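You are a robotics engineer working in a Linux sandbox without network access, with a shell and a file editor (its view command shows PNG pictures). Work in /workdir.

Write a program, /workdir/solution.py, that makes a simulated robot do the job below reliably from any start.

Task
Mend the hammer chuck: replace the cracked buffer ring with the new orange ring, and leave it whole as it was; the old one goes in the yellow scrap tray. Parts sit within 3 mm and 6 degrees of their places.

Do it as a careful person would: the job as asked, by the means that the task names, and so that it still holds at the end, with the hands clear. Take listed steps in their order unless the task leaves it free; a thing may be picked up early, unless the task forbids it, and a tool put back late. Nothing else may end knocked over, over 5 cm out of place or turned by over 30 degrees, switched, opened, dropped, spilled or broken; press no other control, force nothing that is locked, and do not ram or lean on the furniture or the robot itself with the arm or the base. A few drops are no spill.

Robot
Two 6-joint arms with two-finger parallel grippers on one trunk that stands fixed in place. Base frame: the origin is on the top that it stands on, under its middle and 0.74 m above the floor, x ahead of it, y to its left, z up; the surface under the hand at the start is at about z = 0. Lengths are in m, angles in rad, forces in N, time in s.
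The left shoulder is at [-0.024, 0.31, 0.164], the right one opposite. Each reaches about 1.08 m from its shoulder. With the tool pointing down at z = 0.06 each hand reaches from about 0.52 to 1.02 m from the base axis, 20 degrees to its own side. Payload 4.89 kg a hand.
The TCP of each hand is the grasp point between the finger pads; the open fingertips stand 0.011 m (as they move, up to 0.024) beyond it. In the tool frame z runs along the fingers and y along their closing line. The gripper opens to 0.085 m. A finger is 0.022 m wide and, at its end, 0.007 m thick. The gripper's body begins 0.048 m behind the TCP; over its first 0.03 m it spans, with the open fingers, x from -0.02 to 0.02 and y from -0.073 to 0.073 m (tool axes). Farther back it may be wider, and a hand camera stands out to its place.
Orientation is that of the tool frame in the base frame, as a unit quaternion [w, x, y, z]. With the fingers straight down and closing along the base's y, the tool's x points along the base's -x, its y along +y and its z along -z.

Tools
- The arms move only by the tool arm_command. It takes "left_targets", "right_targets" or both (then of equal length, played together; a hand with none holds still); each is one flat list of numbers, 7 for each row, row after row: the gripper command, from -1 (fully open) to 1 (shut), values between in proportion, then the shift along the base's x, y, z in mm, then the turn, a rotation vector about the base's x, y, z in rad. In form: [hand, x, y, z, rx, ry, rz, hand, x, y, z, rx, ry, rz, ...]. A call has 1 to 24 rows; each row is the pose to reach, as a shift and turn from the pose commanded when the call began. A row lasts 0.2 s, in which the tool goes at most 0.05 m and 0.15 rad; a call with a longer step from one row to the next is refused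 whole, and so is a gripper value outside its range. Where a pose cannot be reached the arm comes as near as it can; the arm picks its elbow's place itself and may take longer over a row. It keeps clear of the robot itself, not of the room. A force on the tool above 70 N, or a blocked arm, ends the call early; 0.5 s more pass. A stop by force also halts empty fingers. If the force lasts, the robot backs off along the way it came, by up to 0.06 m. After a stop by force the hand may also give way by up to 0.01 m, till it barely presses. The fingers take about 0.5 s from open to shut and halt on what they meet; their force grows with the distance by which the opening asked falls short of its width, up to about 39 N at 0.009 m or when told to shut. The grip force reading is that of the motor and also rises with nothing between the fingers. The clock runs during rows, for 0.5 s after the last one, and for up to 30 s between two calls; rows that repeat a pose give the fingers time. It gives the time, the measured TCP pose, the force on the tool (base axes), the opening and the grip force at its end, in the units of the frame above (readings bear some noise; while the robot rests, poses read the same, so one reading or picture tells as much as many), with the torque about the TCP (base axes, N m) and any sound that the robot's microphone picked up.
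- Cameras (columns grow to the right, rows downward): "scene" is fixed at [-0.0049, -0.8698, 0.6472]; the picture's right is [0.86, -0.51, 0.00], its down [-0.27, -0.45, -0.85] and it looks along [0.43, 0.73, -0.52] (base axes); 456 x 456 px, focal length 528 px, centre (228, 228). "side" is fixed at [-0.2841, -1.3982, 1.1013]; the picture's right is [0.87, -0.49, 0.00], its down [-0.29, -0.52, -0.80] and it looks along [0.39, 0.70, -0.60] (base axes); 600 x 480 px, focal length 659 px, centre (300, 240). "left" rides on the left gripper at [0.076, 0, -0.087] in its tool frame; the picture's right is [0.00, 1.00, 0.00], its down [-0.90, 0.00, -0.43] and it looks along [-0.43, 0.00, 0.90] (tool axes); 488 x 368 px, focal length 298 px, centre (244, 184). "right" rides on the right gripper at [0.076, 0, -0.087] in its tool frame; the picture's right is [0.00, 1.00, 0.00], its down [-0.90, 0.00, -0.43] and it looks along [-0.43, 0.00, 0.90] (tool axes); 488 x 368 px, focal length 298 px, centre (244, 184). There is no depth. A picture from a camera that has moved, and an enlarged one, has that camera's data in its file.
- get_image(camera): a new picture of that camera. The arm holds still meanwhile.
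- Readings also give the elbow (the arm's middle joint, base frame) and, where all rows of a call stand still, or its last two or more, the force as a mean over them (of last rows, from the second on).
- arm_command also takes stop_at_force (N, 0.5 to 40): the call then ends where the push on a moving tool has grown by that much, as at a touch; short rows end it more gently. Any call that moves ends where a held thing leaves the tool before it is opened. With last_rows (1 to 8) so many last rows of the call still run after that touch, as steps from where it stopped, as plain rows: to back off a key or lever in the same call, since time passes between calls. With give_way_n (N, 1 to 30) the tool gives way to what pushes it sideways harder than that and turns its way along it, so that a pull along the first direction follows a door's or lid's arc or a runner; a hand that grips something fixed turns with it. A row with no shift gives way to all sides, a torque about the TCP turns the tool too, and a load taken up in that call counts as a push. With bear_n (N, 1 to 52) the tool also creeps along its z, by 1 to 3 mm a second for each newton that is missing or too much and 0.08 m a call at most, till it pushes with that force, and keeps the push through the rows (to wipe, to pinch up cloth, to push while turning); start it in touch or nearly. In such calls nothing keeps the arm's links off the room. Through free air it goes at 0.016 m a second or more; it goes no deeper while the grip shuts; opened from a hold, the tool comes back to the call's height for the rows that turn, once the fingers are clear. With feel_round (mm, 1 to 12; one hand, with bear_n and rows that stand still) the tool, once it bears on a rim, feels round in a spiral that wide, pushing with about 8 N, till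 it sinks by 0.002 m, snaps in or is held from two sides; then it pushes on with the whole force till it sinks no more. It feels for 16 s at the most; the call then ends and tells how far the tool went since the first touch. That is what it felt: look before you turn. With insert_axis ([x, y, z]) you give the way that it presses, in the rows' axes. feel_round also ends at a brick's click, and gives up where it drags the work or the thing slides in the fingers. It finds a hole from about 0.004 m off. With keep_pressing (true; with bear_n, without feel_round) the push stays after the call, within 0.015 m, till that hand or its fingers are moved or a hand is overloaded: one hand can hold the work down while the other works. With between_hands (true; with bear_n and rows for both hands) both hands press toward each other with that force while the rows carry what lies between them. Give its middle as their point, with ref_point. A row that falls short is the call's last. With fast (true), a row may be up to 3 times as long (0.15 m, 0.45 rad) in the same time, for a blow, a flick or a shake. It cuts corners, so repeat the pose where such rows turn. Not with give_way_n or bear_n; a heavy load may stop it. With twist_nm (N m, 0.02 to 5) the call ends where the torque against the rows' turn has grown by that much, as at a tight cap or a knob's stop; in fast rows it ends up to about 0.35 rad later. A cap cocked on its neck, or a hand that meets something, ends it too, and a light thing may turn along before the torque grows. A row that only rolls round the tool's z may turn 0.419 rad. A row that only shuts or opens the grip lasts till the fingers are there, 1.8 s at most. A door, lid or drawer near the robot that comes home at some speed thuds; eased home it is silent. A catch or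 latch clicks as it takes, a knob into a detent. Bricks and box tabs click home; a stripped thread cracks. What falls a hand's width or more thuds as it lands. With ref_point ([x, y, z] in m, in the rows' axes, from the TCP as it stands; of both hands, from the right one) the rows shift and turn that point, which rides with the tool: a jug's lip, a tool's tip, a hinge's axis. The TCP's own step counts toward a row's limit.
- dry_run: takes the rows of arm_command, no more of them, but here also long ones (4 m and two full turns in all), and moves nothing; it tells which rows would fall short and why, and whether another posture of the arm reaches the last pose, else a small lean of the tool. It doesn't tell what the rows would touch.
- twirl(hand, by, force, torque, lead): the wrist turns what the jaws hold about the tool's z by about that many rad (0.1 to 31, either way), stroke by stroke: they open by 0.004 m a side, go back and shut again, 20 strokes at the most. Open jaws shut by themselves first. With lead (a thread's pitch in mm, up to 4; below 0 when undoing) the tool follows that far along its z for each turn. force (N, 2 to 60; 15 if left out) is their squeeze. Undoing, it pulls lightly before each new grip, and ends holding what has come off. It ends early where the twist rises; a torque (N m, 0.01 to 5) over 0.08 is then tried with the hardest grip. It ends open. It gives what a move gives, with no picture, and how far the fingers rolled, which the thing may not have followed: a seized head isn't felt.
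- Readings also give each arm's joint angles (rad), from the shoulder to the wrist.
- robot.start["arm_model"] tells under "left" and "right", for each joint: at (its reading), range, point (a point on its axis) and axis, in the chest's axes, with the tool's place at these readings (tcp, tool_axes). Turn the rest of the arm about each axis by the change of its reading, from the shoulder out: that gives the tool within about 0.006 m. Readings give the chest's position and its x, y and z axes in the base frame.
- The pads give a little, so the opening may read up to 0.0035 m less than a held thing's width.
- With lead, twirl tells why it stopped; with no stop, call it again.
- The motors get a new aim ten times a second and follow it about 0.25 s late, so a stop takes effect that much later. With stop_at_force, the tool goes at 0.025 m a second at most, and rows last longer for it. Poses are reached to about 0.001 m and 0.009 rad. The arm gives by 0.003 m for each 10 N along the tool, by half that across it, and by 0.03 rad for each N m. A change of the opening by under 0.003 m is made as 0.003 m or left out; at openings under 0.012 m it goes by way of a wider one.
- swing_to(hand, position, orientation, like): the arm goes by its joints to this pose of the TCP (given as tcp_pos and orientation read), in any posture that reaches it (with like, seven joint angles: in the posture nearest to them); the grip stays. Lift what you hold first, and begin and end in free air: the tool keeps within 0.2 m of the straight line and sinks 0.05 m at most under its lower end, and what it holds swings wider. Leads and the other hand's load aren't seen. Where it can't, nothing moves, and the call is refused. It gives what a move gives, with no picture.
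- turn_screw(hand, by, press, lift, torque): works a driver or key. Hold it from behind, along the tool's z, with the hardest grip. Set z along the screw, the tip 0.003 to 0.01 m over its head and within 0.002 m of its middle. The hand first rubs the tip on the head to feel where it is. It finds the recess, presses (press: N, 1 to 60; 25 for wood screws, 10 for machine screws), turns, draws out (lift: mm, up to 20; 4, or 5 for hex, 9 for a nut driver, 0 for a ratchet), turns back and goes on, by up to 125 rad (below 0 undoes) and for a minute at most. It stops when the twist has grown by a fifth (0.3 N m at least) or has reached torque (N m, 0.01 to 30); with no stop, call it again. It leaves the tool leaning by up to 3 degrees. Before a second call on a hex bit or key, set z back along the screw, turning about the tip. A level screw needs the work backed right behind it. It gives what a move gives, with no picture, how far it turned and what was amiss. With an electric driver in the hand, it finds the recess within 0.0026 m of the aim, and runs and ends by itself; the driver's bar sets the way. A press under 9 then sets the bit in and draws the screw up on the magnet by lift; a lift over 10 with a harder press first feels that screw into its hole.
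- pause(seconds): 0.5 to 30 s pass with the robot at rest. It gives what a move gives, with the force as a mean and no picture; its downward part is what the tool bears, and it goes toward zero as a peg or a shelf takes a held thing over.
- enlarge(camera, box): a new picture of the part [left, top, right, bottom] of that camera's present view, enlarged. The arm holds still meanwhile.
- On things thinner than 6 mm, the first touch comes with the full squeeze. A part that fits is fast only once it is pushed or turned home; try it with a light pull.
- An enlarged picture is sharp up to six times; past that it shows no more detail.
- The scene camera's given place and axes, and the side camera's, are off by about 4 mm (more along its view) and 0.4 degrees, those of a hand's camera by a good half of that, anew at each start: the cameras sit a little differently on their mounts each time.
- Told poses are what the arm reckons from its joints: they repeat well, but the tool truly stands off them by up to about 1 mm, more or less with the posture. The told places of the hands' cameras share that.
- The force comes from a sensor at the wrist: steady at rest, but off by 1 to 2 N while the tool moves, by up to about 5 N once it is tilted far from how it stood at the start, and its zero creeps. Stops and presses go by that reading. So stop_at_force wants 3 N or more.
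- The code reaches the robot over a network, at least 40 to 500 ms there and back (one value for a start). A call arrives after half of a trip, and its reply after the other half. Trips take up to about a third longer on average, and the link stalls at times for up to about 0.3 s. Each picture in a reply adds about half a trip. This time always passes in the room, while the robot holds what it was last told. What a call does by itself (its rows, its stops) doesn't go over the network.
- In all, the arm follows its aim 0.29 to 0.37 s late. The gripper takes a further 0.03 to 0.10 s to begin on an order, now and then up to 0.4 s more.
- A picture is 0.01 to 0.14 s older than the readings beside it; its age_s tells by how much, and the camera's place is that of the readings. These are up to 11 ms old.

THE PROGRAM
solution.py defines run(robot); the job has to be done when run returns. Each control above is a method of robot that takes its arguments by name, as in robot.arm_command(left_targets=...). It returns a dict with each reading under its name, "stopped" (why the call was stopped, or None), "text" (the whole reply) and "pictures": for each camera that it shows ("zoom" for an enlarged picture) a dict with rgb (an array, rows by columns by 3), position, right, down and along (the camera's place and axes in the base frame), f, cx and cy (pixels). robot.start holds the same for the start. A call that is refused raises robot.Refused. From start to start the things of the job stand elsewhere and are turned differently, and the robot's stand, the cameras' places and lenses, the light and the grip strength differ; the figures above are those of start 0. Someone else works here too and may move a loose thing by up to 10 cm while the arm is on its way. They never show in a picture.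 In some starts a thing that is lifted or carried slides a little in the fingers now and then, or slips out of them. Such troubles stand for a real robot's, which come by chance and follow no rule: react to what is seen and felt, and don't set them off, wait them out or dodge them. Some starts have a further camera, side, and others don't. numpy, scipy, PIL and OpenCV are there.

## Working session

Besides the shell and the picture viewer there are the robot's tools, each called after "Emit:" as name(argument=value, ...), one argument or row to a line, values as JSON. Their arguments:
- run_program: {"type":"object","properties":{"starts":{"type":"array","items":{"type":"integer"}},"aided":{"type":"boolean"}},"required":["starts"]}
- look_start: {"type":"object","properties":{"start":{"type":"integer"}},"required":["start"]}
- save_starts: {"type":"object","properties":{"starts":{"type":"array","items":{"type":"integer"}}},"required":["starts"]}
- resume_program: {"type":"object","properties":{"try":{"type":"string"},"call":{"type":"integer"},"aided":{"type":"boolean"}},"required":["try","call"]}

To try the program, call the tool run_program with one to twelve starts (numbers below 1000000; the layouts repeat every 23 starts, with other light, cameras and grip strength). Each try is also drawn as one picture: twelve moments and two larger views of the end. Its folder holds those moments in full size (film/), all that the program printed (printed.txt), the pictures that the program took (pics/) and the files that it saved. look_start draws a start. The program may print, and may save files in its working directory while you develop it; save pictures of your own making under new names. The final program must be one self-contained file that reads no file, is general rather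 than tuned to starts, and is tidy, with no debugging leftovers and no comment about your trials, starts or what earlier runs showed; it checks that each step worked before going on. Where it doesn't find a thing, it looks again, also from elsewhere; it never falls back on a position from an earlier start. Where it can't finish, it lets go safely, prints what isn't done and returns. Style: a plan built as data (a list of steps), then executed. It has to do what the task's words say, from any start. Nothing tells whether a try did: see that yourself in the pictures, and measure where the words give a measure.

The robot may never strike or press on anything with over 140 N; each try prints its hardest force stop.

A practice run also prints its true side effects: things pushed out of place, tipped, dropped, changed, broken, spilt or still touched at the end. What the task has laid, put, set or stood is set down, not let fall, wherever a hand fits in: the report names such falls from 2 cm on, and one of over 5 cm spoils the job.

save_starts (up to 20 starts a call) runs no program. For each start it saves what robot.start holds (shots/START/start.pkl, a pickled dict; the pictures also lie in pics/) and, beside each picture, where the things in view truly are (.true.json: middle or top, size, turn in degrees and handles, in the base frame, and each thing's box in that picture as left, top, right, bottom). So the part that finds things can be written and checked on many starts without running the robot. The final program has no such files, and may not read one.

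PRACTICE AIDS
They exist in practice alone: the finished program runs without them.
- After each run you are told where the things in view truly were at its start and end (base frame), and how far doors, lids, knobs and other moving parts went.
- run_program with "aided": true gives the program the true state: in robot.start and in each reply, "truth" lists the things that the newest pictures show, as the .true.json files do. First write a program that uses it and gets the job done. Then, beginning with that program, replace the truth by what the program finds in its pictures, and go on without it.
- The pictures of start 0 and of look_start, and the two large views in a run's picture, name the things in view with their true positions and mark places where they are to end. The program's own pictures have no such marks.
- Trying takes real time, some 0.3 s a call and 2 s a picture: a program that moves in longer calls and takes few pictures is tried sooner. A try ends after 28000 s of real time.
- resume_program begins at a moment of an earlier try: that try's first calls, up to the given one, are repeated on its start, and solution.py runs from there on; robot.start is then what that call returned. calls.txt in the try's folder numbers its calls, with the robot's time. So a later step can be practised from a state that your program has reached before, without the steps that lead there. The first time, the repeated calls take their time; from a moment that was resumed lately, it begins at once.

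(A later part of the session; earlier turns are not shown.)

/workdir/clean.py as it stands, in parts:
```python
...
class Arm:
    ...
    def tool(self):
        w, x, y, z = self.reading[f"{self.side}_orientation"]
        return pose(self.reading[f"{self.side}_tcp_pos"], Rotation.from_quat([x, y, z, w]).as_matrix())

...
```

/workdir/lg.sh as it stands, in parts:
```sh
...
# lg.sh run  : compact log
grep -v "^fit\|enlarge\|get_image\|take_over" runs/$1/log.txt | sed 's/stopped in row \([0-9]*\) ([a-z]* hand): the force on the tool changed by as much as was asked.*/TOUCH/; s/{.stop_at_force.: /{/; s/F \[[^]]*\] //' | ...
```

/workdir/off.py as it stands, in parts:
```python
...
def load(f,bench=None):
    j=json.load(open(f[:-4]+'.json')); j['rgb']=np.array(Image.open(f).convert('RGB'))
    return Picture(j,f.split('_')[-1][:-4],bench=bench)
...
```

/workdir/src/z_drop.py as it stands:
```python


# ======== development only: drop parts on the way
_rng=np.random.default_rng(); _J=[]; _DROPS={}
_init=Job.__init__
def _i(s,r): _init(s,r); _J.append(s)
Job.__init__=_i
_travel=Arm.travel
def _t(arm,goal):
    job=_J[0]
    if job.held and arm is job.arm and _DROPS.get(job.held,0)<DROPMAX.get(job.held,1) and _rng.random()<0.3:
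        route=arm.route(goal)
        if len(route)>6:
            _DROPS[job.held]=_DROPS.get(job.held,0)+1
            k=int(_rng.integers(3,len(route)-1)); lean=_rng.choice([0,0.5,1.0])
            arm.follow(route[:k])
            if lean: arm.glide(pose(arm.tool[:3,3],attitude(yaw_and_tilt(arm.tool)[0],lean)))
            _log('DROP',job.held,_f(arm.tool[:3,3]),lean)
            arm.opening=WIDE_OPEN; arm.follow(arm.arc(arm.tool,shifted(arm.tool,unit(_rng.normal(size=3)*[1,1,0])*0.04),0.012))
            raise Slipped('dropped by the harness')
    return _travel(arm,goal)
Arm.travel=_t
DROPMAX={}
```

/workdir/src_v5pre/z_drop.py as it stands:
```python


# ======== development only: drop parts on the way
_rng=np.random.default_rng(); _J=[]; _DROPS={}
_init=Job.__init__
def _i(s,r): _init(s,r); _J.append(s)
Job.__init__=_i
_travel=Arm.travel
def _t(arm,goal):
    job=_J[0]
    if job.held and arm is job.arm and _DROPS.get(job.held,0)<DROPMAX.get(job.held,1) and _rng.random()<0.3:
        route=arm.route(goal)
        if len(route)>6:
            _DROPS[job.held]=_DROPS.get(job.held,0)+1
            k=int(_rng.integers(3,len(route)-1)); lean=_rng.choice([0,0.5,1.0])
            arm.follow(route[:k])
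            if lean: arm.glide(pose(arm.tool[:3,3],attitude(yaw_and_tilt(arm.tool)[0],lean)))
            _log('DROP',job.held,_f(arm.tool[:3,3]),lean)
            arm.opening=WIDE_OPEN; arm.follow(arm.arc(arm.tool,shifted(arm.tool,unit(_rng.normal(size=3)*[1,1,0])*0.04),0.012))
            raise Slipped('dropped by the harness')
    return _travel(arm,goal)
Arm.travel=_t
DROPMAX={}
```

Emit:
run_program(
  starts=[24,47,2301],
  aided=true,
)

```text
start 24: the program ran to its end; ended at 476 s after 295 calls; force stops 0; side effects: none; picture: runs/059_start24/film.png
truly, at the start (base frame, m): hammer nose barrel middle [0.205, -0.333, 0.064], turned -35.0 degrees; orange ring middle [0.399, -0.225, 0.007], turned 86.0 degrees; grey grip sleeve middle [0.205, -0.333, 0.083], turned -35.0 degrees; black dust cap middle [0.205, -0.333, 0.12], turned -35.0 degrees; scrap tray top [0.471, -0.37, 0.004], turned -90.0 degrees; upper drill shell middle [0.392, 0.118, 0.012], turned -90.0 degrees; hammer chuck leaflet middle [0.628, -0.24, 0.133], turned -90.0 degrees; drill battery middle [0.259, 0.165, 0.024], turned -90.0 degrees; grey terminal block middle [0.491, 0.215, 0.015], turned -90.0 degrees; yellow scrap tray middle [0.471, -0.37, 0.015], turned -90.0 degrees
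truly, at the end (base frame, m): hammer nose barrel middle [0.205, -0.334, 0.064], turned -35.0 degrees; orange ring middle [0.204, -0.334, 0.069], turned 45.0 degrees; grey grip sleeve middle [0.204, -0.334, 0.083], turned 40.0 degrees; black dust cap middle [0.205, -0.334, 0.12], turned -96.0 degrees; cracked buffer ring middle [0.473, -0.37, 0.011], turned -8.0 degrees; scrap tray top [0.472, -0.37, 0.004], turned -90.0 degrees; yellow scrap tray middle [0.472, -0.37, 0.015], turned -90.0 degrees; tall black ring gear middle [0.326, -0.6, 0.01], turned -90.0 degrees
orange ring: it slipped out of the fingers
The chuck is mended and the cracked ring lies in the scrap tray.
calls 295 clock 475.9 cpu 52

start 47: the program ran to its end; ended at 536 s after 297 calls; force stops 0; side effects: none; picture: runs/059_start47/film.png
truly, at the start (base frame, m): hammer nose barrel middle [0.205, -0.333, 0.064], turned -35.0 degrees; orange ring middle [0.399, -0.225, 0.007], turned 86.0 degrees; grey grip sleeve middle [0.205, -0.333, 0.083], turned -35.0 degrees; black dust cap middle [0.205, -0.333, 0.12], turned -35.0 degrees; scrap tray top [0.471, -0.37, 0.004], turned -90.0 degrees; hammer chuck leaflet middle [0.629, -0.239, 0.133], turned -90.0 degrees; upper drill shell middle [0.392, 0.118, 0.012], turned -90.0 degrees; grey terminal block middle [0.491, 0.215, 0.015], turned -90.0 degrees; drill battery middle [0.259, 0.165, 0.024], turned -90.0 degrees; yellow scrap tray middle [0.471, -0.37, 0.015], turned -90.0 degrees; green control board middle [0.491, 0.275, 0.016], turned -90.0 degrees
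truly, at the end (base frame, m): hammer nose barrel middle [0.205, -0.333, 0.064], turned -35.0 degrees; orange ring middle [0.206, -0.333, 0.069], turned 42.0 degrees; grey grip sleeve middle [0.205, -0.333, 0.083], turned -36.0 degrees; black dust cap middle [0.205, -0.333, 0.12], turned 9.0 degrees; cracked buffer ring middle [0.471, -0.37, 0.011], turned -8.0 degrees; scrap tray top [0.471, -0.37, 0.004], turned -90.0 degrees; yellow scrap tray middle [0.471, -0.37, 0.015], turned -90.0 degrees; tall black ring gear middle [0.326, -0.6, 0.01], turned -90.0 degrees
orange ring: it is not seen between the fingers
The chuck is mended and the cracked ring lies in the scrap tray.
calls 297 clock 536.1 cpu 54

start 2301: the program ran to its end; ended at 487 s after 305 calls; force stops 0; side effects: none; picture: runs/059_start2301/film.png
truly, at the start (base frame, m): hammer nose barrel middle [0.205, -0.333, 0.064], turned -35.0 degrees; orange ring middle [0.399, -0.225, 0.007], turned 86.0 degrees; grey grip sleeve middle [0.205, -0.333, 0.083], turned -35.0 degrees; black dust cap middle [0.205, -0.333, 0.12], turned -35.0 degrees; scrap tray top [0.471, -0.37, 0.004], turned -90.0 degrees; hammer chuck leaflet middle [0.629, -0.239, 0.133], turned -90.0 degrees; upper drill shell middle [0.392, 0.118, 0.012], turned -90.0 degrees; grey terminal block middle [0.491, 0.215, 0.015], turned -90.0 degrees; yellow scrap tray middle [0.471, -0.37, 0.015], turned -90.0 degrees; green control board middle [0.491, 0.275, 0.016], turned -90.0 degrees; cordless drill leaflet middle [0.637, 0.345, 0.133], turned -90.0 degrees; blue capacitor middle [0.491, 0.33, 0.015], turned -90.0 degrees
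truly, at the end (base frame, m): hammer nose barrel middle [0.206, -0.332, 0.064], turned -35.0 degrees; orange ring middle [0.206, -0.332, 0.069], turned 141.0 degrees; grey grip sleeve middle [0.206, -0.332, 0.083], turned 9.0 degrees; black dust cap middle [0.206, -0.332, 0.12], turned -22.0 degrees; cracked buffer ring middle [0.473, -0.37, 0.011], turned -129.0 degrees; scrap tray top [0.472, -0.37, 0.004], turned -90.0 degrees; yellow scrap tray middle [0.472, -0.37, 0.015], turned -90.0 degrees; tall black ring gear middle [0.326, -0.6, 0.01], turned -90.0 degrees
cracked ring: the fingers are empty
The chuck is mended and the cracked ring lies in the scrap tray.
calls 305 clock 487.1 cpu 53
```

Emit:
save_starts(
  starts=[1001,1002,1003,1004,1005,1006,1007,1008,1009,1010,1011,1012,1013,1014,1015,1016,1017,1018,1019,1020],
)

```text
shots/1001: start.pkl, pics/000_scene.true.json, pics/000_right.true.json, pics/000_left.true.json, pics/000_side.true.json
shots/1002: start.pkl, pics/000_scene.true.json, pics/000_right.true.json, pics/000_left.true.json, pics/000_side.true.json
shots/1003: start.pkl, pics/000_scene.true.json, pics/000_right.true.json, pics/000_left.true.json, pics/000_side.true.json
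shots/1004: start.pkl, pics/000_scene.true.json, pics/000_right.true.json, pics/000_left.true.json, pics/000_side.true.json
shots/1005: start.pkl, pics/000_scene.true.json, pics/000_right.true.json, pics/000_left.true.json, pics/000_side.true.json
shots/1006: start.pkl, pics/000_scene.true.json, pics/000_right.true.json, pics/000_left.true.json, pics/000_side.true.json
shots/1007: start.pkl, pics/000_scene.true.json, pics/000_right.true.json, pics/000_left.true.json, pics/000_side.true.json
shots/1008: start.pkl, pics/000_scene.true.json, pics/000_right.true.json, pics/000_left.true.json, pics/000_side.true.json
shots/1009: start.pkl, pics/000_scene.true.json, pics/000_right.true.json, pics/000_left.true.json, pics/000_side.true.json
shots/1010: start.pkl, pics/000_scene.true.json, pics/000_right.true.json, pics/000_left.true.json, pics/000_side.true.json
shots/1011: start.pkl, pics/000_scene.true.json, pics/000_right.true.json, pics/000_left.true.json, pics/000_side.true.json
shots/1012: start.pkl, pics/000_scene.true.json, pics/000_right.true.json, pics/000_left.true.json, pics/000_side.true.json
shots/1013: start.pkl, pics/000_scene.true.json, pics/000_right.true.json, pics/000_left.true.json, pics/000_side.true.json
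shots/1014: start.pkl, pics/000_scene.true.json, pics/000_right.true.json, pics/000_left.true.json, pics/000_side.true.json
shots/1015: start.pkl, pics/000_scene.true.json, pics/000_right.true.json, pics/000_left.true.json, pics/000_side.true.json
shots/1016: start.pkl, pics/000_scene.true.json, pics/000_right.true.json, pics/000_left.true.json, pics/000_side.true.json
shots/1017: start.pkl, pics/000_scene.true.json, pics/000_right.true.json, pics/000_left.true.json, pics/000_side.true.json
shots/1018: start.pkl, pics/000_scene.true.json, pics/000_right.true.json, pics/000_left.true.json, pics/000_side.true.json
shots/1019: start.pkl, pics/000_scene.true.json, pics/000_right.true.json, pics/000_left.true.json, pics/000_side.true.json
shots/1020: start.pkl, pics/000_scene.true.json, pics/000_right.true.json, pics/000_left.true.json, pics/000_side.true.json
```

Emit:
save_starts(
  starts=[1021,1022,1023,1024,1025,1026,1027,1028,1029,1030,1031,1032,1033,1034,1035,1036,1037,1038,1039,1040],
)

```text
shots/1021: start.pkl, pics/000_scene.true.json, pics/000_right.true.json, pics/000_left.true.json, pics/000_side.true.json
shots/1022: start.pkl, pics/000_scene.true.json, pics/000_right.true.json, pics/000_left.true.json, pics/000_side.true.json
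shots/1023: start.pkl, pics/000_scene.true.json, pics/000_right.true.json, pics/000_left.true.json, pics/000_side.true.json
shots/1024: start.pkl, pics/000_scene.true.json, pics/000_right.true.json, pics/000_left.true.json, pics/000_side.true.json
shots/1025: start.pkl, pics/000_scene.true.json, pics/000_right.true.json, pics/000_left.true.json, pics/000_side.true.json
shots/1026: start.pkl, pics/000_scene.true.json, pics/000_right.true.json, pics/000_left.true.json, pics/000_side.true.json
shots/1027: start.pkl, pics/000_scene.true.json, pics/000_right.true.json, pics/000_left.true.json, pics/000_side.true.json
shots/1028: start.pkl, pics/000_scene.true.json, pics/000_right.true.json, pics/000_left.true.json, pics/000_side.true.json
shots/1029: start.pkl, pics/000_scene.true.json, pics/000_right.true.json, pics/000_left.true.json, pics/000_side.true.json
shots/1030: start.pkl, pics/000_scene.true.json, pics/000_right.true.json, pics/000_left.true.json, pics/000_side.true.json
shots/1031: start.pkl, pics/000_scene.true.json, pics/000_right.true.json, pics/000_left.true.json, pics/000_side.true.json
shots/1032: start.pkl, pics/000_scene.true.json, pics/000_right.true.json, pics/000_left.true.json, pics/000_side.true.json
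shots/1033: start.pkl, pics/000_scene.true.json, pics/000_right.true.json, pics/000_left.true.json, pics/000_side.true.json
shots/1034: start.pkl, pics/000_scene.true.json, pics/000_right.true.json, pics/000_left.true.json, pics/000_side.true.json
shots/1035: start.pkl, pics/000_scene.true.json, pics/000_right.true.json, pics/000_left.true.json, pics/000_side.true.json
shots/1036: start.pkl, pics/000_scene.true.json, pics/000_right.true.json, pics/000_left.true.json, pics/000_side.true.json
shots/1037: start.pkl, pics/000_scene.true.json, pics/000_right.true.json, pics/000_left.true.json, pics/000_side.true.json
shots/1038: start.pkl, pics/000_scene.true.json, pics/000_right.true.json, pics/000_left.true.json, pics/000_side.true.json
shots/1039: start.pkl, pics/000_scene.true.json, pics/000_right.true.json, pics/000_left.true.json, pics/000_side.true.json
shots/1040: start.pkl, pics/000_scene.true.json, pics/000_right.true.json, pics/000_left.true.json, pics/000_side.true.json
```

Emit:
save_starts(
  starts=[1041,1042,1043,1044,1045,1046,1047,1048,1049,1050,1051,1052,1053,1054,1055,1056,1057,1058,1059,1060],
)

```text
shots/1041: start.pkl, pics/000_scene.true.json, pics/000_right.true.json, pics/000_left.true.json, pics/000_side.true.json
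shots/1042: start.pkl, pics/000_scene.true.json, pics/000_right.true.json, pics/000_left.true.json, pics/000_side.true.json
shots/1043: start.pkl, pics/000_scene.true.json, pics/000_right.true.json, pics/000_left.true.json, pics/000_side.true.json
shots/1044: start.pkl, pics/000_scene.true.json, pics/000_right.true.json, pics/000_left.true.json, pics/000_side.true.json
shots/1045: start.pkl, pics/000_scene.true.json, pics/000_right.true.json, pics/000_left.true.json, pics/000_side.true.json
shots/1046: start.pkl, pics/000_scene.true.json, pics/000_right.true.json, pics/000_left.true.json, pics/000_side.true.json
shots/1047: start.pkl, pics/000_scene.true.json, pics/000_right.true.json, pics/000_left.true.json, pics/000_side.true.json
shots/1048: start.pkl, pics/000_scene.true.json, pics/000_right.true.json, pics/000_left.true.json, pics/000_side.true.json
shots/1049: start.pkl, pics/000_scene.true.json, pics/000_right.true.json, pics/000_left.true.json, pics/000_side.true.json
shots/1050: start.pkl, pics/000_scene.true.json, pics/000_right.true.json, pics/000_left.true.json, pics/000_side.true.json
shots/1051: start.pkl, pics/000_scene.true.json, pics/000_right.true.json, pics/000_left.true.json, pics/000_side.true.json
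shots/1052: start.pkl, pics/000_scene.true.json, pics/000_right.true.json, pics/000_left.true.json, pics/000_side.true.json
shots/1053: start.pkl, pics/000_scene.true.json, pics/000_right.true.json, pics/000_left.true.json, pics/000_side.true.json
shots/1054: start.pkl, pics/000_scene.true.json, pics/000_right.true.json, pics/000_left.true.json, pics/000_side.true.json
shots/1055: start.pkl, pics/000_scene.true.json, pics/000_right.true.json, pics/000_left.true.json, pics/000_side.true.json
shots/1056: start.pkl, pics/000_scene.true.json, pics/000_right.true.json, pics/000_left.true.json, pics/000_side.true.json
shots/1057: start.pkl, pics/000_scene.true.json, pics/000_right.true.json, pics/000_left.true.json, pics/000_side.true.json
shots/1058: start.pkl, pics/000_scene.true.json, pics/000_right.true.json, pics/000_left.true.json, pics/000_side.true.json
shots/1059: start.pkl, pics/000_scene.true.json, pics/000_right.true.json, pics/000_left.true.json, pics/000_side.true.json
shots/1060: start.pkl, pics/000_scene.true.json, pics/000_right.true.json, pics/000_left.true.json, pics/000_side.true.json
```

```bash
cd /workdir; python3 - <<'E'
import pickle,json,numpy as np,glob,os,collections
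exec(open('clean.py').read())
class R: pass
rows=collections.defaultdict(list); info={}
for p in glob.glob('shots/*/start.pkl'):
    s=int(p.split('/')[1]); d=pickle.load(open(p,'rb')); r=R(); r.start=d
    T={}
    for f in glob.glob(f'shots/{s}/pics/*.true.json'):
        t=json.load(open(f))
        for x in (t if isinstance(t,list) else t['things']): T[x['name']]=x
    A=[Arm(r,x) for x in('right','left')]
    i=info.setdefault(s%23,{})
    for k,n in (('b','hammer nose barrel'),('t','yellow scrap tray'),('o','orange ring'),('leaf','hammer chuck leaflet')):
        if n in T: i[k]=np.round(T[n]['centre'][:2],2).tolist()
    rows[s%23].append((s,round(A[0].heading,1),'F'*int(A[0].folded)+'L'*int(A[1].folded),round(A[1].heading,1),round(A[0].tool[2,3],2)))
for k in sorted(rows):
    i=info[k]; print(k,*i.values(),'d%.2f'%np.hypot(i['b'][0]-.06,i['b'][1]+.42),'R',sorted({r[1] for r in rows[k]}),'L',min(r[3] for r in rows[k]),max(r[3] for r in rows[k]),[(r[0],r[2]) for r in rows[k] if r[2]])
E
```

```text
0 [0.39, -0.14] [0.47, -0.37] [0.32, -0.31] [0.64, -0.2] d0.43 R [-0.8, -0.7, -0.6, -0.5] L -0.7 -0.5 []
1 [0.2, -0.33] [0.47, -0.37] [0.4, -0.22] [0.63, -0.24] d0.17 R [-0.2, -0.1, 2.3, 2.8] L -0.8 -0.5 [(1059, 'F'), (70, 'F'), (2370, 'F'), (1013, 'F'), (2324, 'F'), (1, 'F')]
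2 [0.42, -0.16] [0.47, -0.37] [0.35, -0.3] [0.64, -0.23] d0.44 R [-0.8, -0.5, -0.4] L -0.7 -0.5 []
3 [0.38, -0.36] [0.36, -0.53] [0.63, -0.35] [0.17, -0.6] d0.33 R [-1.3, -0.7, -0.6, -0.5] L -0.8 -0.5 []
4 [0.29, -0.41] [0.29, -0.28] [0.59, -0.35] d0.23 R [-1.2, 2.2, 2.4] L -0.7 -0.5 [(1016, 'F'), (2350, 'F'), (2327, 'F'), (4, 'F')]
5 [0.43, -0.36] [0.47, -0.52] [0.26, -0.43] [0.64, -0.39] d0.37 R [-0.8, -0.6] L -0.7 -0.6 []
6 [0.4, -0.13] [0.4, -0.32] [0.19, -0.27] [0.61, -0.22] d0.45 R [-0.6, -0.5, -0.4] L -0.6 -0.4 []
7 [0.22, -0.18] [0.28, -0.38] [0.34, -0.21] [0.55, -0.22] d0.29 R [-0.8, -0.7, -0.6, -0.5, -0.4] L -0.7 -0.5 []
8 [0.4, -0.35] [0.21, -0.41] [0.37, -0.54] [0.58, -0.4] d0.35 R [0.0] L -0.7 -0.5 []
9 [0.4, -0.2] [0.47, -0.37] [0.28, -0.34] [0.64, -0.26] d0.40 R [-0.8, -0.7] L -0.7 -0.6 []
10 [0.34, -0.19] [0.47, -0.37] [0.28, -0.39] [0.64, -0.2] d0.36 R [-0.8, -0.7, -0.6] L -0.7 -0.5 []
11 [0.3, -0.2] [0.45, -0.26] [0.45, -0.37] [0.64, -0.22] d0.33 R [-0.9, -0.8, -0.5] L -0.7 -0.5 []
12 [0.36, -0.22] [0.47, -0.37] [0.19, -0.33] [0.63, -0.23] d0.36 R [-0.7, -0.6, -0.5] L -0.8 -0.6 []
13 [0.38, -0.15] [0.38, -0.33] [0.2, -0.41] [0.6, -0.25] d0.42 R [-0.8, -0.7, -0.6, -0.5] L -0.7 -0.5 []
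14 [0.4, -0.29] [0.47, -0.47] [0.35, -0.45] [0.64, -0.26] d0.36 R [-0.8, -0.7] L -0.7 -0.6 []
15 [0.34, -0.32] [0.47, -0.52] [0.36, -0.54] [0.63, -0.36] d0.30 R [-0.8, -0.7, -0.5] L -0.7 -0.7 []
16 [0.4, -0.28] [0.47, -0.52] [0.31, -0.5] [0.64, -0.38] d0.37 R [-0.8, -0.7, -0.6] L -0.7 -0.7 []
17 [0.41, -0.36] [0.26, -0.42] [0.3, -0.23] [0.63, -0.14] d0.36 R [-1.3, -0.8, -0.6] L -0.7 -0.5 []
18 [0.33, -0.21] [0.38, -0.36] [0.24, -0.38] [0.6, -0.2] d0.34 R [-0.8, -0.7, -0.6] L -0.7 -0.7 []
19 [0.3, -0.39] [0.42, -0.33] [0.64, -0.4] [0.47, -0.52] d0.24 R [-1.7, -1.6, -0.5] L -0.7 -0.6 []
20 [0.43, -0.18] [0.47, -0.37] [0.23, -0.35] [0.64, -0.23] d0.44 R [-0.7, -0.5] L -0.8 -0.6 []
21 [0.33, -0.18] [0.38, -0.34] [0.26, -0.42] [0.58, -0.19] d0.36 R [-0.8, -0.7, -0.6] L -0.7 -0.7 []
22 [0.42, -0.12] [0.43, -0.33] [0.26, -0.41] [0.63, -0.25] d0.47 R [-0.6, -0.5, -0.4] L -0.7 -0.5 []
```

```bash
cd /workdir; python3 - <<'E'
import pickle,glob
for L in (4,19,3,17,8):
    print(L,sorted((round(pickle.load(open(p,'rb'))['right_joint angles'][0],1),int(p.split('/')[1])) for p in glob.glob('shots/*/start.pkl') if int(p.split('/')[1])%23==L))
E
```

```text
4 [(-1.2, 1039), (-1.2, 2304), (2.2, 4), (2.2, 2327), (2.2, 2350), (2.4, 1016)]
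19 [(-1.7, 1054), (-1.6, 1008), (-1.6, 1031), (-0.5, 19)]
3 [(-1.3, 3), (-1.3, 26), (-1.3, 2303), (-0.7, 49), (-0.7, 72), (-0.6, 1038), (-0.6, 2349), (-0.6, 2372), (-0.5, 1015), (-0.5, 2326)]
17 [(-1.3, 1006), (-0.8, 1052), (-0.6, 17), (-0.6, 1029)]
8 [(0.0, 8), (0.0, 31), (0.0, 1020), (0.0, 1043)]
```

Emit:
run_program(
  starts=[1039,2304,1054,1008,1006,26],
  aided=true,
)

```text
start 1039: the program ran to its end; ended at 669 s after 343 calls; force stops 0; side effects: none; picture: runs/063_start1039/film.png
truly, at the start (base frame, m): hammer nose barrel middle [0.291, -0.41, 0.064], turned -87.0 degrees; orange ring middle [0.293, -0.28, 0.007], turned -45.0 degrees; grey grip sleeve middle [0.291, -0.41, 0.083], turned -87.0 degrees; black dust cap middle [0.291, -0.41, 0.12], turned -87.0 degrees; scrap tray top [0.421, -0.47, 0.004], turned -90.0 degrees; gearbox housing middle [0.286, -0.82, 0.038], turned -90.0 degrees; large ball bearing middle [0.376, -0.83, 0.005], turned -90.0 degrees; short bronze ring gear middle [0.366, -0.7, 0.007], turned -90.0 degrees; tall black ring gear middle [0.276, -0.7, 0.01], turned -90.0 degrees; gearbox end cover middle [0.453, -0.7, 0.008], turned -90.0 degrees; mixer gearbox leaflet middle [0.598, -0.945, 0.133], turned -90.0 degrees; output carrier middle [0.446, -1.062, 0.034], turned -90.0 degrees; grey terminal block middle [0.441, 0.115, 0.015], turned -90.0 degrees; cordless drill leaflet middle [0.587, 0.245, 0.133], turned -90.0 degrees; upper drill shell middle [0.342, 0.018, 0.012], turned -90.0 degrees; green control board middle [0.441, 0.175, 0.016], turned -90.0 degrees
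truly, at the end (base frame, m): hammer nose barrel middle [0.291, -0.41, 0.064], turned -87.0 degrees; orange ring middle [0.291, -0.411, 0.069], turned 29.0 degrees; grey grip sleeve middle [0.291, -0.41, 0.083], turned -86.0 degrees; black dust cap middle [0.291, -0.41, 0.12], turned -86.0 degrees; cracked buffer ring middle [0.42, -0.471, 0.011], turned -173.0 degrees; scrap tray top [0.421, -0.47, 0.004], turned -90.0 degrees; cordless drill leaflet middle [0.587, 0.245, 0.133], turned -90.0 degrees; blue capacitor middle [0.441, 0.23, 0.015], turned -90.0 degrees; drill motor middle [0.444, 0.31, 0.018], turned -90.0 degrees; green control board middle [0.441, 0.175, 0.016], turned -90.0 degrees; yellow scrap tray middle [0.421, -0.47, 0.015], turned -90.0 degrees; grey terminal block middle [0.441, 0.115, 0.015], turned -90.0 degrees; hammer chuck leaflet middle [0.586, -0.348, 0.133], turned -88.0 degrees; upper drill shell middle [0.342, 0.018, 0.012], turned -90.0 degrees; tall black ring gear middle [0.276, -0.7, 0.01], turned -90.0 degrees; short bronze ring gear middle [0.366, -0.7, 0.007], turned -90.0 degrees
orange ring: it is not seen between the fingers
orange ring: it sits badly in the fingers
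The chuck is mended and the cracked ring lies in the scrap tray.
calls 343 clock 668.5 cpu 65

start 2304: the program ran to its end; ended at 509 s after 289 calls; force stops 0; side effects: none; picture: runs/063_start2304/film.png
truly, at the start (base frame, m): hammer nose barrel middle [0.291, -0.41, 0.064], turned -87.0 degrees; orange ring middle [0.293, -0.28, 0.007], turned -45.0 degrees; grey grip sleeve middle [0.291, -0.41, 0.083], turned -87.0 degrees; black dust cap middle [0.291, -0.41, 0.12], turned -87.0 degrees; scrap tray top [0.421, -0.47, 0.004], turned -90.0 degrees; upper drill shell middle [0.342, 0.018, 0.012], turned -90.0 degrees; grey terminal block middle [0.441, 0.115, 0.015], turned -90.0 degrees; gearbox housing middle [0.286, -0.82, 0.038], turned -90.0 degrees; large ball bearing middle [0.376, -0.83, 0.005], turned -90.0 degrees; green control board middle [0.441, 0.175, 0.016], turned -90.0 degrees; cordless drill leaflet middle [0.587, 0.245, 0.133], turned -90.0 degrees; short bronze ring gear middle [0.366, -0.7, 0.007], turned -90.0 degrees; tall black ring gear middle [0.276, -0.7, 0.01], turned -90.0 degrees; mixer gearbox leaflet middle [0.598, -0.945, 0.133], turned -90.0 degrees; blue capacitor middle [0.441, 0.23, 0.015], turned -90.0 degrees; gearbox end cover middle [0.453, -0.7, 0.008], turned -90.0 degrees
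truly, at the end (base frame, m): hammer nose barrel middle [0.292, -0.411, 0.064], turned -87.0 degrees; orange ring middle [0.292, -0.41, 0.069], turned -15.0 degrees; grey grip sleeve middle [0.292, -0.411, 0.083], turned -86.0 degrees; black dust cap middle [0.292, -0.411, 0.12], turned -86.0 degrees; cracked buffer ring middle [0.422, -0.47, 0.011], turned -144.0 degrees; scrap tray top [0.421, -0.47, 0.004], turned -90.0 degrees; cordless drill leaflet middle [0.587, 0.245, 0.133], turned -90.0 degrees; blue capacitor middle [0.441, 0.23, 0.015], turned -90.0 degrees; drill motor middle [0.444, 0.31, 0.018], turned -90.0 degrees; green control board middle [0.441, 0.175, 0.016], turned -90.0 degrees; yellow scrap tray middle [0.421, -0.47, 0.015], turned -90.0 degrees; lower drill shell middle [0.287, 0.216, 0.018], turned -90.0 degrees; grey terminal block middle [0.441, 0.115, 0.015], turned -90.0 degrees; hammer chuck leaflet middle [0.586, -0.348, 0.133], turned -88.0 degrees; upper drill shell middle [0.342, 0.018, 0.012], turned -90.0 degrees; tall black ring gear middle [0.276, -0.7, 0.01], turned -90.0 degrees
grip sleeve: the grip sleeve is not where it was
The chuck is mended and the cracked ring lies in the scrap tray.
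calls 289 clock 508.5 cpu 51

start 1054: the program ran to its end; ended at 469 s after 313 calls; force stops 0; side effects: none; picture: runs/063_start1054/film.png
truly, at the start (base frame, m): hammer nose barrel middle [0.305, -0.387, 0.064], turned -72.0 degrees; orange ring middle [0.42, -0.334, 0.007], turned 70.0 degrees; grey grip sleeve middle [0.305, -0.387, 0.083], turned -72.0 degrees; black dust cap middle [0.305, -0.387, 0.12], turned -72.0 degrees; scrap tray top [0.471, -0.52, 0.004], turned -90.0 degrees; upper drill shell middle [0.392, -0.032, 0.012], turned -90.0 degrees; drill battery middle [0.259, 0.015, 0.024], turned -90.0 degrees; grey terminal block middle [0.491, 0.065, 0.015], turned -90.0 degrees; tall black ring gear middle [0.326, -0.75, 0.01], turned -90.0 degrees; gearbox housing middle [0.336, -0.87, 0.038], turned -90.0 degrees; green control board middle [0.491, 0.125, 0.016], turned -90.0 degrees; lower drill shell middle [0.337, 0.166, 0.018], turned -90.0 degrees; blue capacitor middle [0.491, 0.18, 0.015], turned -90.0 degrees
truly, at the end (base frame, m): hammer nose barrel middle [0.305, -0.387, 0.064], turned -72.0 degrees; orange ring middle [0.305, -0.387, 0.069], turned 67.0 degrees; grey grip sleeve middle [0.305, -0.387, 0.083], turned -70.0 degrees; black dust cap middle [0.305, -0.387, 0.12], turned -71.0 degrees; cracked buffer ring middle [0.471, -0.52, 0.011], turned -128.0 degrees; scrap tray top [0.471, -0.52, 0.004], turned -90.0 degrees; drill motor middle [0.494, 0.26, 0.018], turned -90.0 degrees; cordless drill leaflet middle [0.637, 0.195, 0.133], turned -90.0 degrees; blue capacitor middle [0.491, 0.18, 0.015], turned -90.0 degrees; lower drill shell middle [0.337, 0.166, 0.018], turned -90.0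 degrees; green control board middle [0.491, 0.125, 0.016], turned -90.0 degrees; yellow scrap tray middle [0.471, -0.52, 0.015], turned -90.0 degrees; grey terminal block middle [0.491, 0.065, 0.015], turned -90.0 degrees; trigger switch middle [0.251, 0.388, 0.016], turned -90.0 degrees; hammer chuck leaflet middle [0.637, -0.402, 0.133], turned -88.0 degrees; drill battery middle [0.259, 0.015, 0.024], turned -90.0 degrees
stop ring: the fingers did not close on it
The chuck is mended and the cracked ring lies in the scrap tray.
calls 313 clock 469.0 cpu 62

start 1008: the program ran to its end; ended at 482 s after 316 calls; force stops 0; side effects: none; picture: runs/063_start1008/film.png
truly, at the start (base frame, m): hammer nose barrel middle [0.305, -0.387, 0.064], turned -72.0 degrees; orange ring middle [0.42, -0.334, 0.007], turned 70.0 degrees; grey grip sleeve middle [0.305, -0.387, 0.083], turned -72.0 degrees; black dust cap middle [0.305, -0.387, 0.12], turned -72.0 degrees; scrap tray top [0.471, -0.52, 0.004], turned -90.0 degrees; upper drill shell middle [0.392, -0.032, 0.012], turned -90.0 degrees; drill battery middle [0.259, 0.015, 0.024], turned -90.0 degrees; tall black ring gear middle [0.326, -0.75, 0.01], turned -90.0 degrees; gearbox housing middle [0.336, -0.87, 0.038], turned -90.0 degrees; grey terminal block middle [0.491, 0.065, 0.015], turned -90.0 degrees; lower drill shell middle [0.337, 0.166, 0.018], turned -90.0 degrees; green control board middle [0.491, 0.125, 0.016], turned -90.0 degrees; blue capacitor middle [0.491, 0.18, 0.015], turned -90.0 degrees; short bronze ring gear middle [0.416, -0.75, 0.007], turned -90.0 degrees; cordless drill leaflet middle [0.637, 0.195, 0.133], turned -90.0 degrees; large ball bearing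 middle [0.426, -0.88, 0.005], turned -90.0 degrees
truly, at the end (base frame, m): hammer nose barrel middle [0.304, -0.386, 0.064], turned -72.0 degrees; orange ring middle [0.304, -0.386, 0.069], turned 87.0 degrees; grey grip sleeve middle [0.304, -0.386, 0.083], turned -72.0 degrees; black dust cap middle [0.304, -0.386, 0.12], turned -71.0 degrees; cracked buffer ring middle [0.471, -0.515, 0.011], turned -130.0 degrees; scrap tray top [0.471, -0.52, 0.004], turned -90.0 degrees; drill motor middle [0.494, 0.26, 0.018], turned -90.0 degrees; cordless drill leaflet middle [0.637, 0.195, 0.133], turned -90.0 degrees; blue capacitor middle [0.491, 0.18, 0.015], turned -90.0 degrees; lower drill shell middle [0.337, 0.166, 0.018], turned -90.0 degrees; green control board middle [0.491, 0.125, 0.016], turned -90.0 degrees; yellow scrap tray middle [0.471, -0.52, 0.015], turned -90.0 degrees; grey terminal block middle [0.491, 0.065, 0.015], turned -90.0 degrees; hammer chuck leaflet middle [0.637, -0.402, 0.133], turned -88.0 degrees; drill battery middle [0.259, 0.015, 0.024], turned -90.0 degrees; upper drill shell middle [0.392, -0.032, 0.012], turned -90.0 degrees
orange ring: it is not seen between the fingers
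orange ring: it is not seen between the fingers
The chuck is mended and the cracked ring lies in the scrap tray.
calls 316 clock 482.4 cpu 61

start 1006: the program ran to its end; ended at 511 s after 295 calls; force stops 0; side effects: none; picture: runs/063_start1006/film.png
truly, at the start (base frame, m): hammer nose barrel middle [0.407, -0.355, 0.064], turned -123.0 degrees; orange ring middle [0.295, -0.233, 0.007], turned -47.0 degrees; grey grip sleeve middle [0.407, -0.355, 0.083], turned -123.0 degrees; black dust cap middle [0.407, -0.355, 0.12], turned -123.0 degrees; scrap tray top [0.255, -0.417, 0.004], turned 163.0 degrees; hammer chuck leaflet middle [0.628, -0.141, 0.133], turned -91.0 degrees; gearbox housing middle [0.336, -0.72, 0.038], turned -90.0 degrees; large ball bearing middle [0.426, -0.73, 0.005], turned -90.0 degrees; tall black ring gear middle [0.326, -0.6, 0.01], turned -90.0 degrees; upper drill shell middle [0.392, 0.118, 0.012], turned -90.0 degrees; short bronze ring gear middle [0.416, -0.6, 0.007], turned -90.0 degrees; output carrier middle [0.496, -0.962, 0.034], turned -90.0 degrees; grey terminal block middle [0.491, 0.215, 0.015], turned -90.0 degrees; gearbox end cover middle [0.503, -0.6, 0.008], turned -90.0 degrees; mixer gearbox leaflet middle [0.648, -0.845, 0.133], turned -90.0 degrees; shaft rack middle [0.496, -1.03, 0.013], turned -90.0 degrees
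truly, at the end (base frame, m): hammer nose barrel middle [0.408, -0.355, 0.064], turned -123.0 degrees; orange ring middle [0.408, -0.355, 0.069], turned -47.0 degrees; grey grip sleeve middle [0.407, -0.355, 0.083], turned -124.0 degrees; black dust cap middle [0.408, -0.355, 0.12], turned -125.0 degrees; cracked buffer ring middle [0.254, -0.418, 0.011], turned 8.0 degrees; scrap tray top [0.255, -0.417, 0.004], turned 163.0 degrees; yellow scrap tray middle [0.255, -0.417, 0.015], turned 163.0 degrees; hammer chuck leaflet middle [0.628, -0.141, 0.133], turned -91.0 degrees; short bronze ring gear middle [0.416, -0.6, 0.007], turned -90.0 degrees; tall black ring gear middle [0.326, -0.6, 0.01], turned -90.0 degrees
The chuck is mended and the cracked ring lies in the scrap tray.
calls 295 clock 511.3 cpu 56

start 26: the program ran to its end; ended at 466 s after 300 calls; force stops 0; side effects: none; picture: runs/063_start26/film.png
truly, at the start (base frame, m): hammer nose barrel middle [0.38, -0.355, 0.064], turned -127.0 degrees; orange ring middle [0.36, -0.529, 0.007], turned -161.0 degrees; grey grip sleeve middle [0.38, -0.355, 0.083], turned -127.0 degrees; black dust cap middle [0.38, -0.355, 0.12], turned -127.0 degrees; scrap tray top [0.169, -0.598, 0.004], turned -174.0 degrees; upper drill shell middle [0.392, -0.082, 0.012], turned -90.0 degrees; drill battery middle [0.259, -0.035, 0.024], turned -90.0 degrees; grey terminal block middle [0.491, 0.015, 0.015], turned -90.0 degrees; lower drill shell middle [0.337, 0.116, 0.018], turned -90.0 degrees; green control board middle [0.491, 0.075, 0.016], turned -90.0 degrees; tall black ring gear middle [0.326, -0.8, 0.01], turned -90.0 degrees; blue capacitor middle [0.491, 0.13, 0.015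], turned -90.0 degrees; short bronze ring gear middle [0.416, -0.8, 0.007], turned -90.0 degrees; gearbox housing middle [0.336, -0.92, 0.038], turned -90.0 degrees; cordless drill leaflet middle [0.637, 0.145, 0.133], turned -90.0 degrees; large ball bearing middle [0.426, -0.93, 0.005], turned -90.0 degrees
truly, at the end (base frame, m): hammer nose barrel middle [0.379, -0.355, 0.064], turned -127.0 degrees; orange ring middle [0.378, -0.355, 0.069], turned -159.0 degrees; grey grip sleeve middle [0.379, -0.355, 0.083], turned -127.0 degrees; black dust cap middle [0.379, -0.355, 0.12], turned -127.0 degrees; cracked buffer ring middle [0.168, -0.596, 0.011], turned 118.0 degrees; scrap tray top [0.169, -0.598, 0.004], turned -174.0 degrees; hammer chuck leaflet middle [0.628, -0.347, 0.133], turned -90.0 degrees; drill motor middle [0.494, 0.21, 0.018], turned -90.0 degrees; cordless drill leaflet middle [0.637, 0.145, 0.133], turned -90.0 degrees; blue capacitor middle [0.491, 0.13, 0.015], turned -90.0 degrees; lower drill shell middle [0.337, 0.116, 0.018], turned -90.0 degrees; green control board middle [0.491, 0.075, 0.016], turned -90.0 degrees; trigger switch middle [0.251, 0.338, 0.016], turned -90.0 degrees; upper drill shell middle [0.392, -0.082, 0.012], turned -90.0 degrees; grey terminal block middle [0.491, 0.015, 0.015], turned -90.0 degrees
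orange ring: it is not seen between the fingers
The chuck is mended and the cracked ring lies in the scrap tray.
calls 300 clock 466.2 cpu 56
```

```bash
cd /workdir; for r in 063_start1039 063_start1008 063_start26 059_start47; do echo == $r; grep -v "^fit\|enlarge" runs/$r/log.txt | grep -B5 -A4 -m1 "look_in_hand.*TROUBLE" | sed 's/F \[[^]]*\] //' | cut -c1-150; done
```

```text
== 063_start1039
   #160 t332 r (292.8 -277.0 24.0) w61.9 gf0.1 {'stop_at_force': 7}  
   #161 t334 r (292.6 -276.9 23.6) w44.0 gf2.3  stopped in row 3 (right hand): the held thing left the tool; the commanded pose is now the 
   #162 t338 r (292.5 -276.9 189.9) w42.8 gf0.0   
   #163 t340 r (292.8 -276.4 190.4) w42.8 gf0.1   
   #164 get_image right
look_in_hand [] TROUBLE it is not seen between the fingers
pick ['orange ring'] TROUBLE it is not seen between the fingers
   #167 t344 r (292.8 -276.5 190.4) w0.0 gf25.5   
   #168 t346 r (292.8 -276.5 190.4) w60.8 gf0.0   
   #169 get_image right
== 063_start1008
   #165 t262 r (419.6 -334.2 73.0) w62.4 gf0.0   
   #166 t267 r (419.5 -334.2 23.6) w62.4 gf0.0 {'stop_at_force': 7}  
   #167 t268 r (419.5 -334.2 23.5) w42.4 gf0.0   
   #168 t273 r (419.0 -333.9 190.2) w42.4 gf0.1   
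   #169 get_image right
look_in_hand [] TROUBLE it is not seen between the fingers
pick ['orange ring'] TROUBLE it is not seen between the fingers
   #172 t276 r (419.0 -333.9 190.1) w0.0 gf27.1   
   #173 t278 r (419.0 -333.9 190.1) w60.5 gf0.1   
   #174 get_image right
== 063_start26
   #181 t288 r (379.2 -354.1 159.1) w43.7 gf2.2   
   #182 t290 r (379.3 -354.1 159.2) w43.7 gf2.3   
   #183 t293 r (378.6 -354.2 140.4) w43.7 gf2.2 {'stop_at_force': 12}  
   #184 t294 r (378.8 -354.3 139.4) w47.5 gf0.0   
   #185 get_image right
look_in_hand [] TROUBLE it is not seen between the fingers
work_over [] TROUBLE it is not seen between the fingers
slide_on [] TROUBLE it is not seen between the fingers
   #188 t301 r (378.5 -354.3 191.0) w47.5 gf0.1 {'stop_at_force': 8}  
   #189 t302 r (378.4 -354.3 190.8) w47.5 gf0.0   
== 059_start47
   #177 t330 l (207.2 -333.7 158.3) w41.4 gf3.8   
   #178 t331 l (205.7 -334.4 158.3) w41.4 gf3.4   
   #179 t334 l (206.2 -333.7 144.5) w41.4 gf3.7 {'stop_at_force': 12} stopped in row 9 (left hand): the held thing left the tool; the commanded pose i
   #180 t336 l (206.4 -333.8 144.8) w47.1 gf0.0   
   #181 get_image left
look_in_hand [] TROUBLE it is not seen between the fingers
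work_over [] TROUBLE it is not seen between the fingers
slide_on [] TROUBLE it is not seen between the fingers
   #184 t342 l (206.0 -333.7 190.6) w47.1 gf0.2 {'stop_at_force': 8}  
   #185 t344 l (206.0 -333.7 190.3) w0.0 gf24.0   
```

```bash
cd /workdir; for r in 063_start1039 063_start1008 063_start26 059_start47; do echo == $r; grep -v "^fit\|enlarge\|get_image" runs/$r/log.txt | grep -A42 -m1 "look_in_hand.*TROUBLE" | grep -v "^choose\|take_over" | sed 's/F \[[^]]*\] //; s/{.stop_at_force.: /{/; s/stopped in row.*hand)://' | cut -c1-125 | grep -v "^   #.* gf0.[0-9]   $" | head -16; done; grep -c "" /dev/null; echo; for f in runs/04[38]_*/printed.txt runs/06[03]*/printed.txt runs/059*/printed.txt; do cat $f; done | grep -v "^calls\|mended" | sort | uniq -c | sort -rn | head -14
```

```text
== 063_start1039
look_in_hand [] TROUBLE it is not seen between the fingers
pick ['orange ring'] TROUBLE it is not seen between the fingers
   #167 t344 r (292.8 -276.5 190.4) w0.0 gf25.5   
spot ['orange ring'] False (292.6 -276.5 173.6) az0.99 ERR(-0.4 3.5 166.6) tilt0 1 1.6s
spot ['orange ring'] True (292.5 -278.8 7.0) az1.00 ERR(-0.5 1.2 0.0) tilt0 1 0.4s
   #179 t367 r (294.0 -276.6 74.4) w60.8 gf0.0 {7}  
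spot ['orange ring'] True (292.1 -279.6 7.0) az1.00 ERR(-0.9 0.4 0.0) tilt0 1 0.3s
   #183 t374 r (293.2 -278.0 24.4) w60.8 gf0.1 {7}  
   #184 t376 r (293.2 -277.9 24.6) w43.7 gf2.3   
   #185 t381 r (292.9 -277.7 189.4) w43.7 gf2.3   
   #186 t382 r (293.5 -277.8 190.1) w43.7 gf2.2   
look_in_hand [] orange ring hold (1.5 -0.3 25.1) lean -9.0 w43.7 ERR(-0.5 -0.3 0.1) tilt9 0.8s
pick ['orange ring'] (None, 'right') 1.8s
look_in_hand [] orange ring hold (1.6 -0.2 25.0) lean -9.1 w43.7 ERR(-0.4 -0.3 -0.0) tilt9 0.8s
slide_on [] TROUBLE it sits badly in the fingers
   #191 t388 r (293.5 -277.8 189.7) w29.1 gf29.3   
== 063_start1008
look_in_hand [] TROUBLE it is not seen between the fingers
pick ['orange ring'] TROUBLE it is not seen between the fingers
   #172 t276 r (419.0 -333.9 190.1) w0.0 gf27.1   
spot ['orange ring'] False (419.0 -333.8 173.6) az1.00 ERR(-19.0 86.2 166.6) tilt0 1 0.1s
spot ['orange ring'] True (437.9 -419.6 7.0) az1.00 ERR(-0.1 0.4 0.0) tilt0 1 0.4s
   #184 t292 r (437.7 -419.0 73.8) w60.5 gf0.0 {7}  
spot ['orange ring'] True (438.0 -420.3 7.0) az1.00 ERR(0.0 -0.3 0.0) tilt0 1 0.3s
   #188 t298 r (437.4 -419.9 23.7) w60.5 gf0.1 {7}  
   #189 t300 r (438.3 -420.5 24.1) w41.6 gf3.6   
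   #190 t304 r (438.4 -419.9 190.0) w41.6 gf4.0   
look_in_hand [] orange ring hold (-0.2 0.2 24.3) lean -1.0 w41.6 ERR(-0.1 -0.2 0.3) tilt0 0.8s
pick ['orange ring'] (None, 'right') 1.9s
look_in_hand [] orange ring hold (-0.0 0.2 24.2) lean -1.2 w41.6 ERR(0.1 -0.2 0.2) tilt0 0.8s
   #196 t309 r (330.2 -430.0 189.4) w41.6 gf4.2   
spot ['barrel'] True (304.3 -386.0 64.0) az1.00 ERR(0.3 -0.0 0.0) tilt0 1 0.2s
look_in_hand [] orange ring hold (-0.1 0.1 24.3) lean -0.9 w41.6 ERR(-0.4 0.3 -0.1) tilt0 0.8s
== 063_start26
look_in_hand [] TROUBLE it is not seen between the fingers
work_over [] TROUBLE it is not seen between the fingers
slide_on [] TROUBLE it is not seen between the fingers
   #188 t301 r (378.5 -354.3 191.0) w47.5 gf0.1 {8}  
   #190 t304 r (378.4 -354.3 190.8) w0.0 gf26.6   
spot_on_spindle ['orange ring'] True (377.9 -355.3 69.0) az1.00 ERR(-0.1 -0.3 0.0) tilt0 2 0.3s
bring ['orange ring', 'spindle'] (None, 'right') 8.2s
spot ['stop ring'] True (425.0 -235.5 4.5) az1.00 ERR(0.0 0.5 -0.5) tilt0 2 0.3s
   #199 t318 r (425.1 -235.7 73.2) w60.5 gf0.0 {7}  
spot ['stop ring'] True (424.6 -236.0 4.5) az1.00 ERR(-0.4 0.0 -0.5) tilt0 2 0.3s
   #203 t324 r (424.5 -235.9 23.1) w60.5 gf0.1 {7}  
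   #204 t326 r (424.4 -235.9 23.3) w46.3 gf33.2   
   #205 t330 r (424.0 -235.5 189.3) w46.3 gf32.9   
look_in_hand [] stop ring hold (-0.9 -1.1 24.4) lean 0.4 w46.3 ERR(-0.4 -1.0 0.6) tilt0 0.8s
pick ['stop ring'] (None, 'right') 1.8s
look_in_hand [] stop ring hold (-0.9 -1.1 24.4) lean 0.3 w46.3 ERR(-0.4 -0.9 0.6) tilt0 0.9s
== 059_start47
look_in_hand [] TROUBLE it is not seen between the fingers
work_over [] TROUBLE it is not seen between the fingers
slide_on [] TROUBLE it is not seen between the fingers
   #184 t342 l (206.0 -333.7 190.6) w47.1 gf0.2 {8}  
   #185 t344 l (206.0 -333.7 190.3) w0.0 gf24.0   
spot_on_spindle ['orange ring'] True (205.7 -332.6 69.0) az1.00 ERR(-0.3 0.4 0.0) tilt0 2 0.2s
bring ['orange ring', 'spindle'] (None, 'left') 7.2s
spot ['stop ring'] True (135.1 -224.4 4.5) az1.00 ERR(0.1 -0.4 -0.5) tilt0 2 0.4s
   #194 t360 l (135.3 -224.8 72.7) w60.4 gf0.1 {7}  
spot ['stop ring'] True (135.0 -224.2 4.5) az1.00 ERR(-0.0 -0.2 -0.5) tilt0 2 0.3s
   #198 t367 l (134.3 -224.1 22.9) w60.4 gf0.0 {7}  
   #199 t369 l (134.4 -224.0 23.1) w46.7 gf33.3   
   #200 t374 l (134.9 -223.8 189.9) w46.7 gf33.8   
look_in_hand [] stop ring hold (-1.0 0.6 23.6) lean 0.4 w46.7 ERR(0.1 0.2 0.2) tilt0 0.8s
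pick ['stop ring'] (None, 'left') 1.9s
look_in_hand [] stop ring hold (-1.1 0.6 23.7) lean 0.4 w46.7 ERR(0.0 0.2 0.3) tilt0 0.8s
0

     26 grip sleeve: the grip sleeve is not where it was
     12 orange ring: it is not seen between the fingers
     11 cracked ring: it is no longer under the hand
      5 dust cap: the dust cap is not where it was
      3 orange ring: the orange ring is nowhere to be seen
      3 grip sleeve: the grip sleeve is nowhere to be seen
      3 dust cap: it slipped out of the fingers
      3 cracked ring: the fingers met something on the way down
      2 stop ring: the fingers did not close on it
      2 orange ring: it sits badly in the fingers
      2 grip sleeve: the right hand finds no way to get there
      2 grip sleeve: neither hand can get to it
      2 grip sleeve: it slipped out of the fingers
      2 grip sleeve: it sits badly in the fingers
```

```bash
cd /workdir; rm -rf src_v5; cp -r src src_v5; ./build.sh final; cp solution.py final_v3.py; ./build.sh; cat clean.py src/z_debug.py src/z_drop.py > solution.py
```

```text
1446 solution.py
1501 solution.py
```

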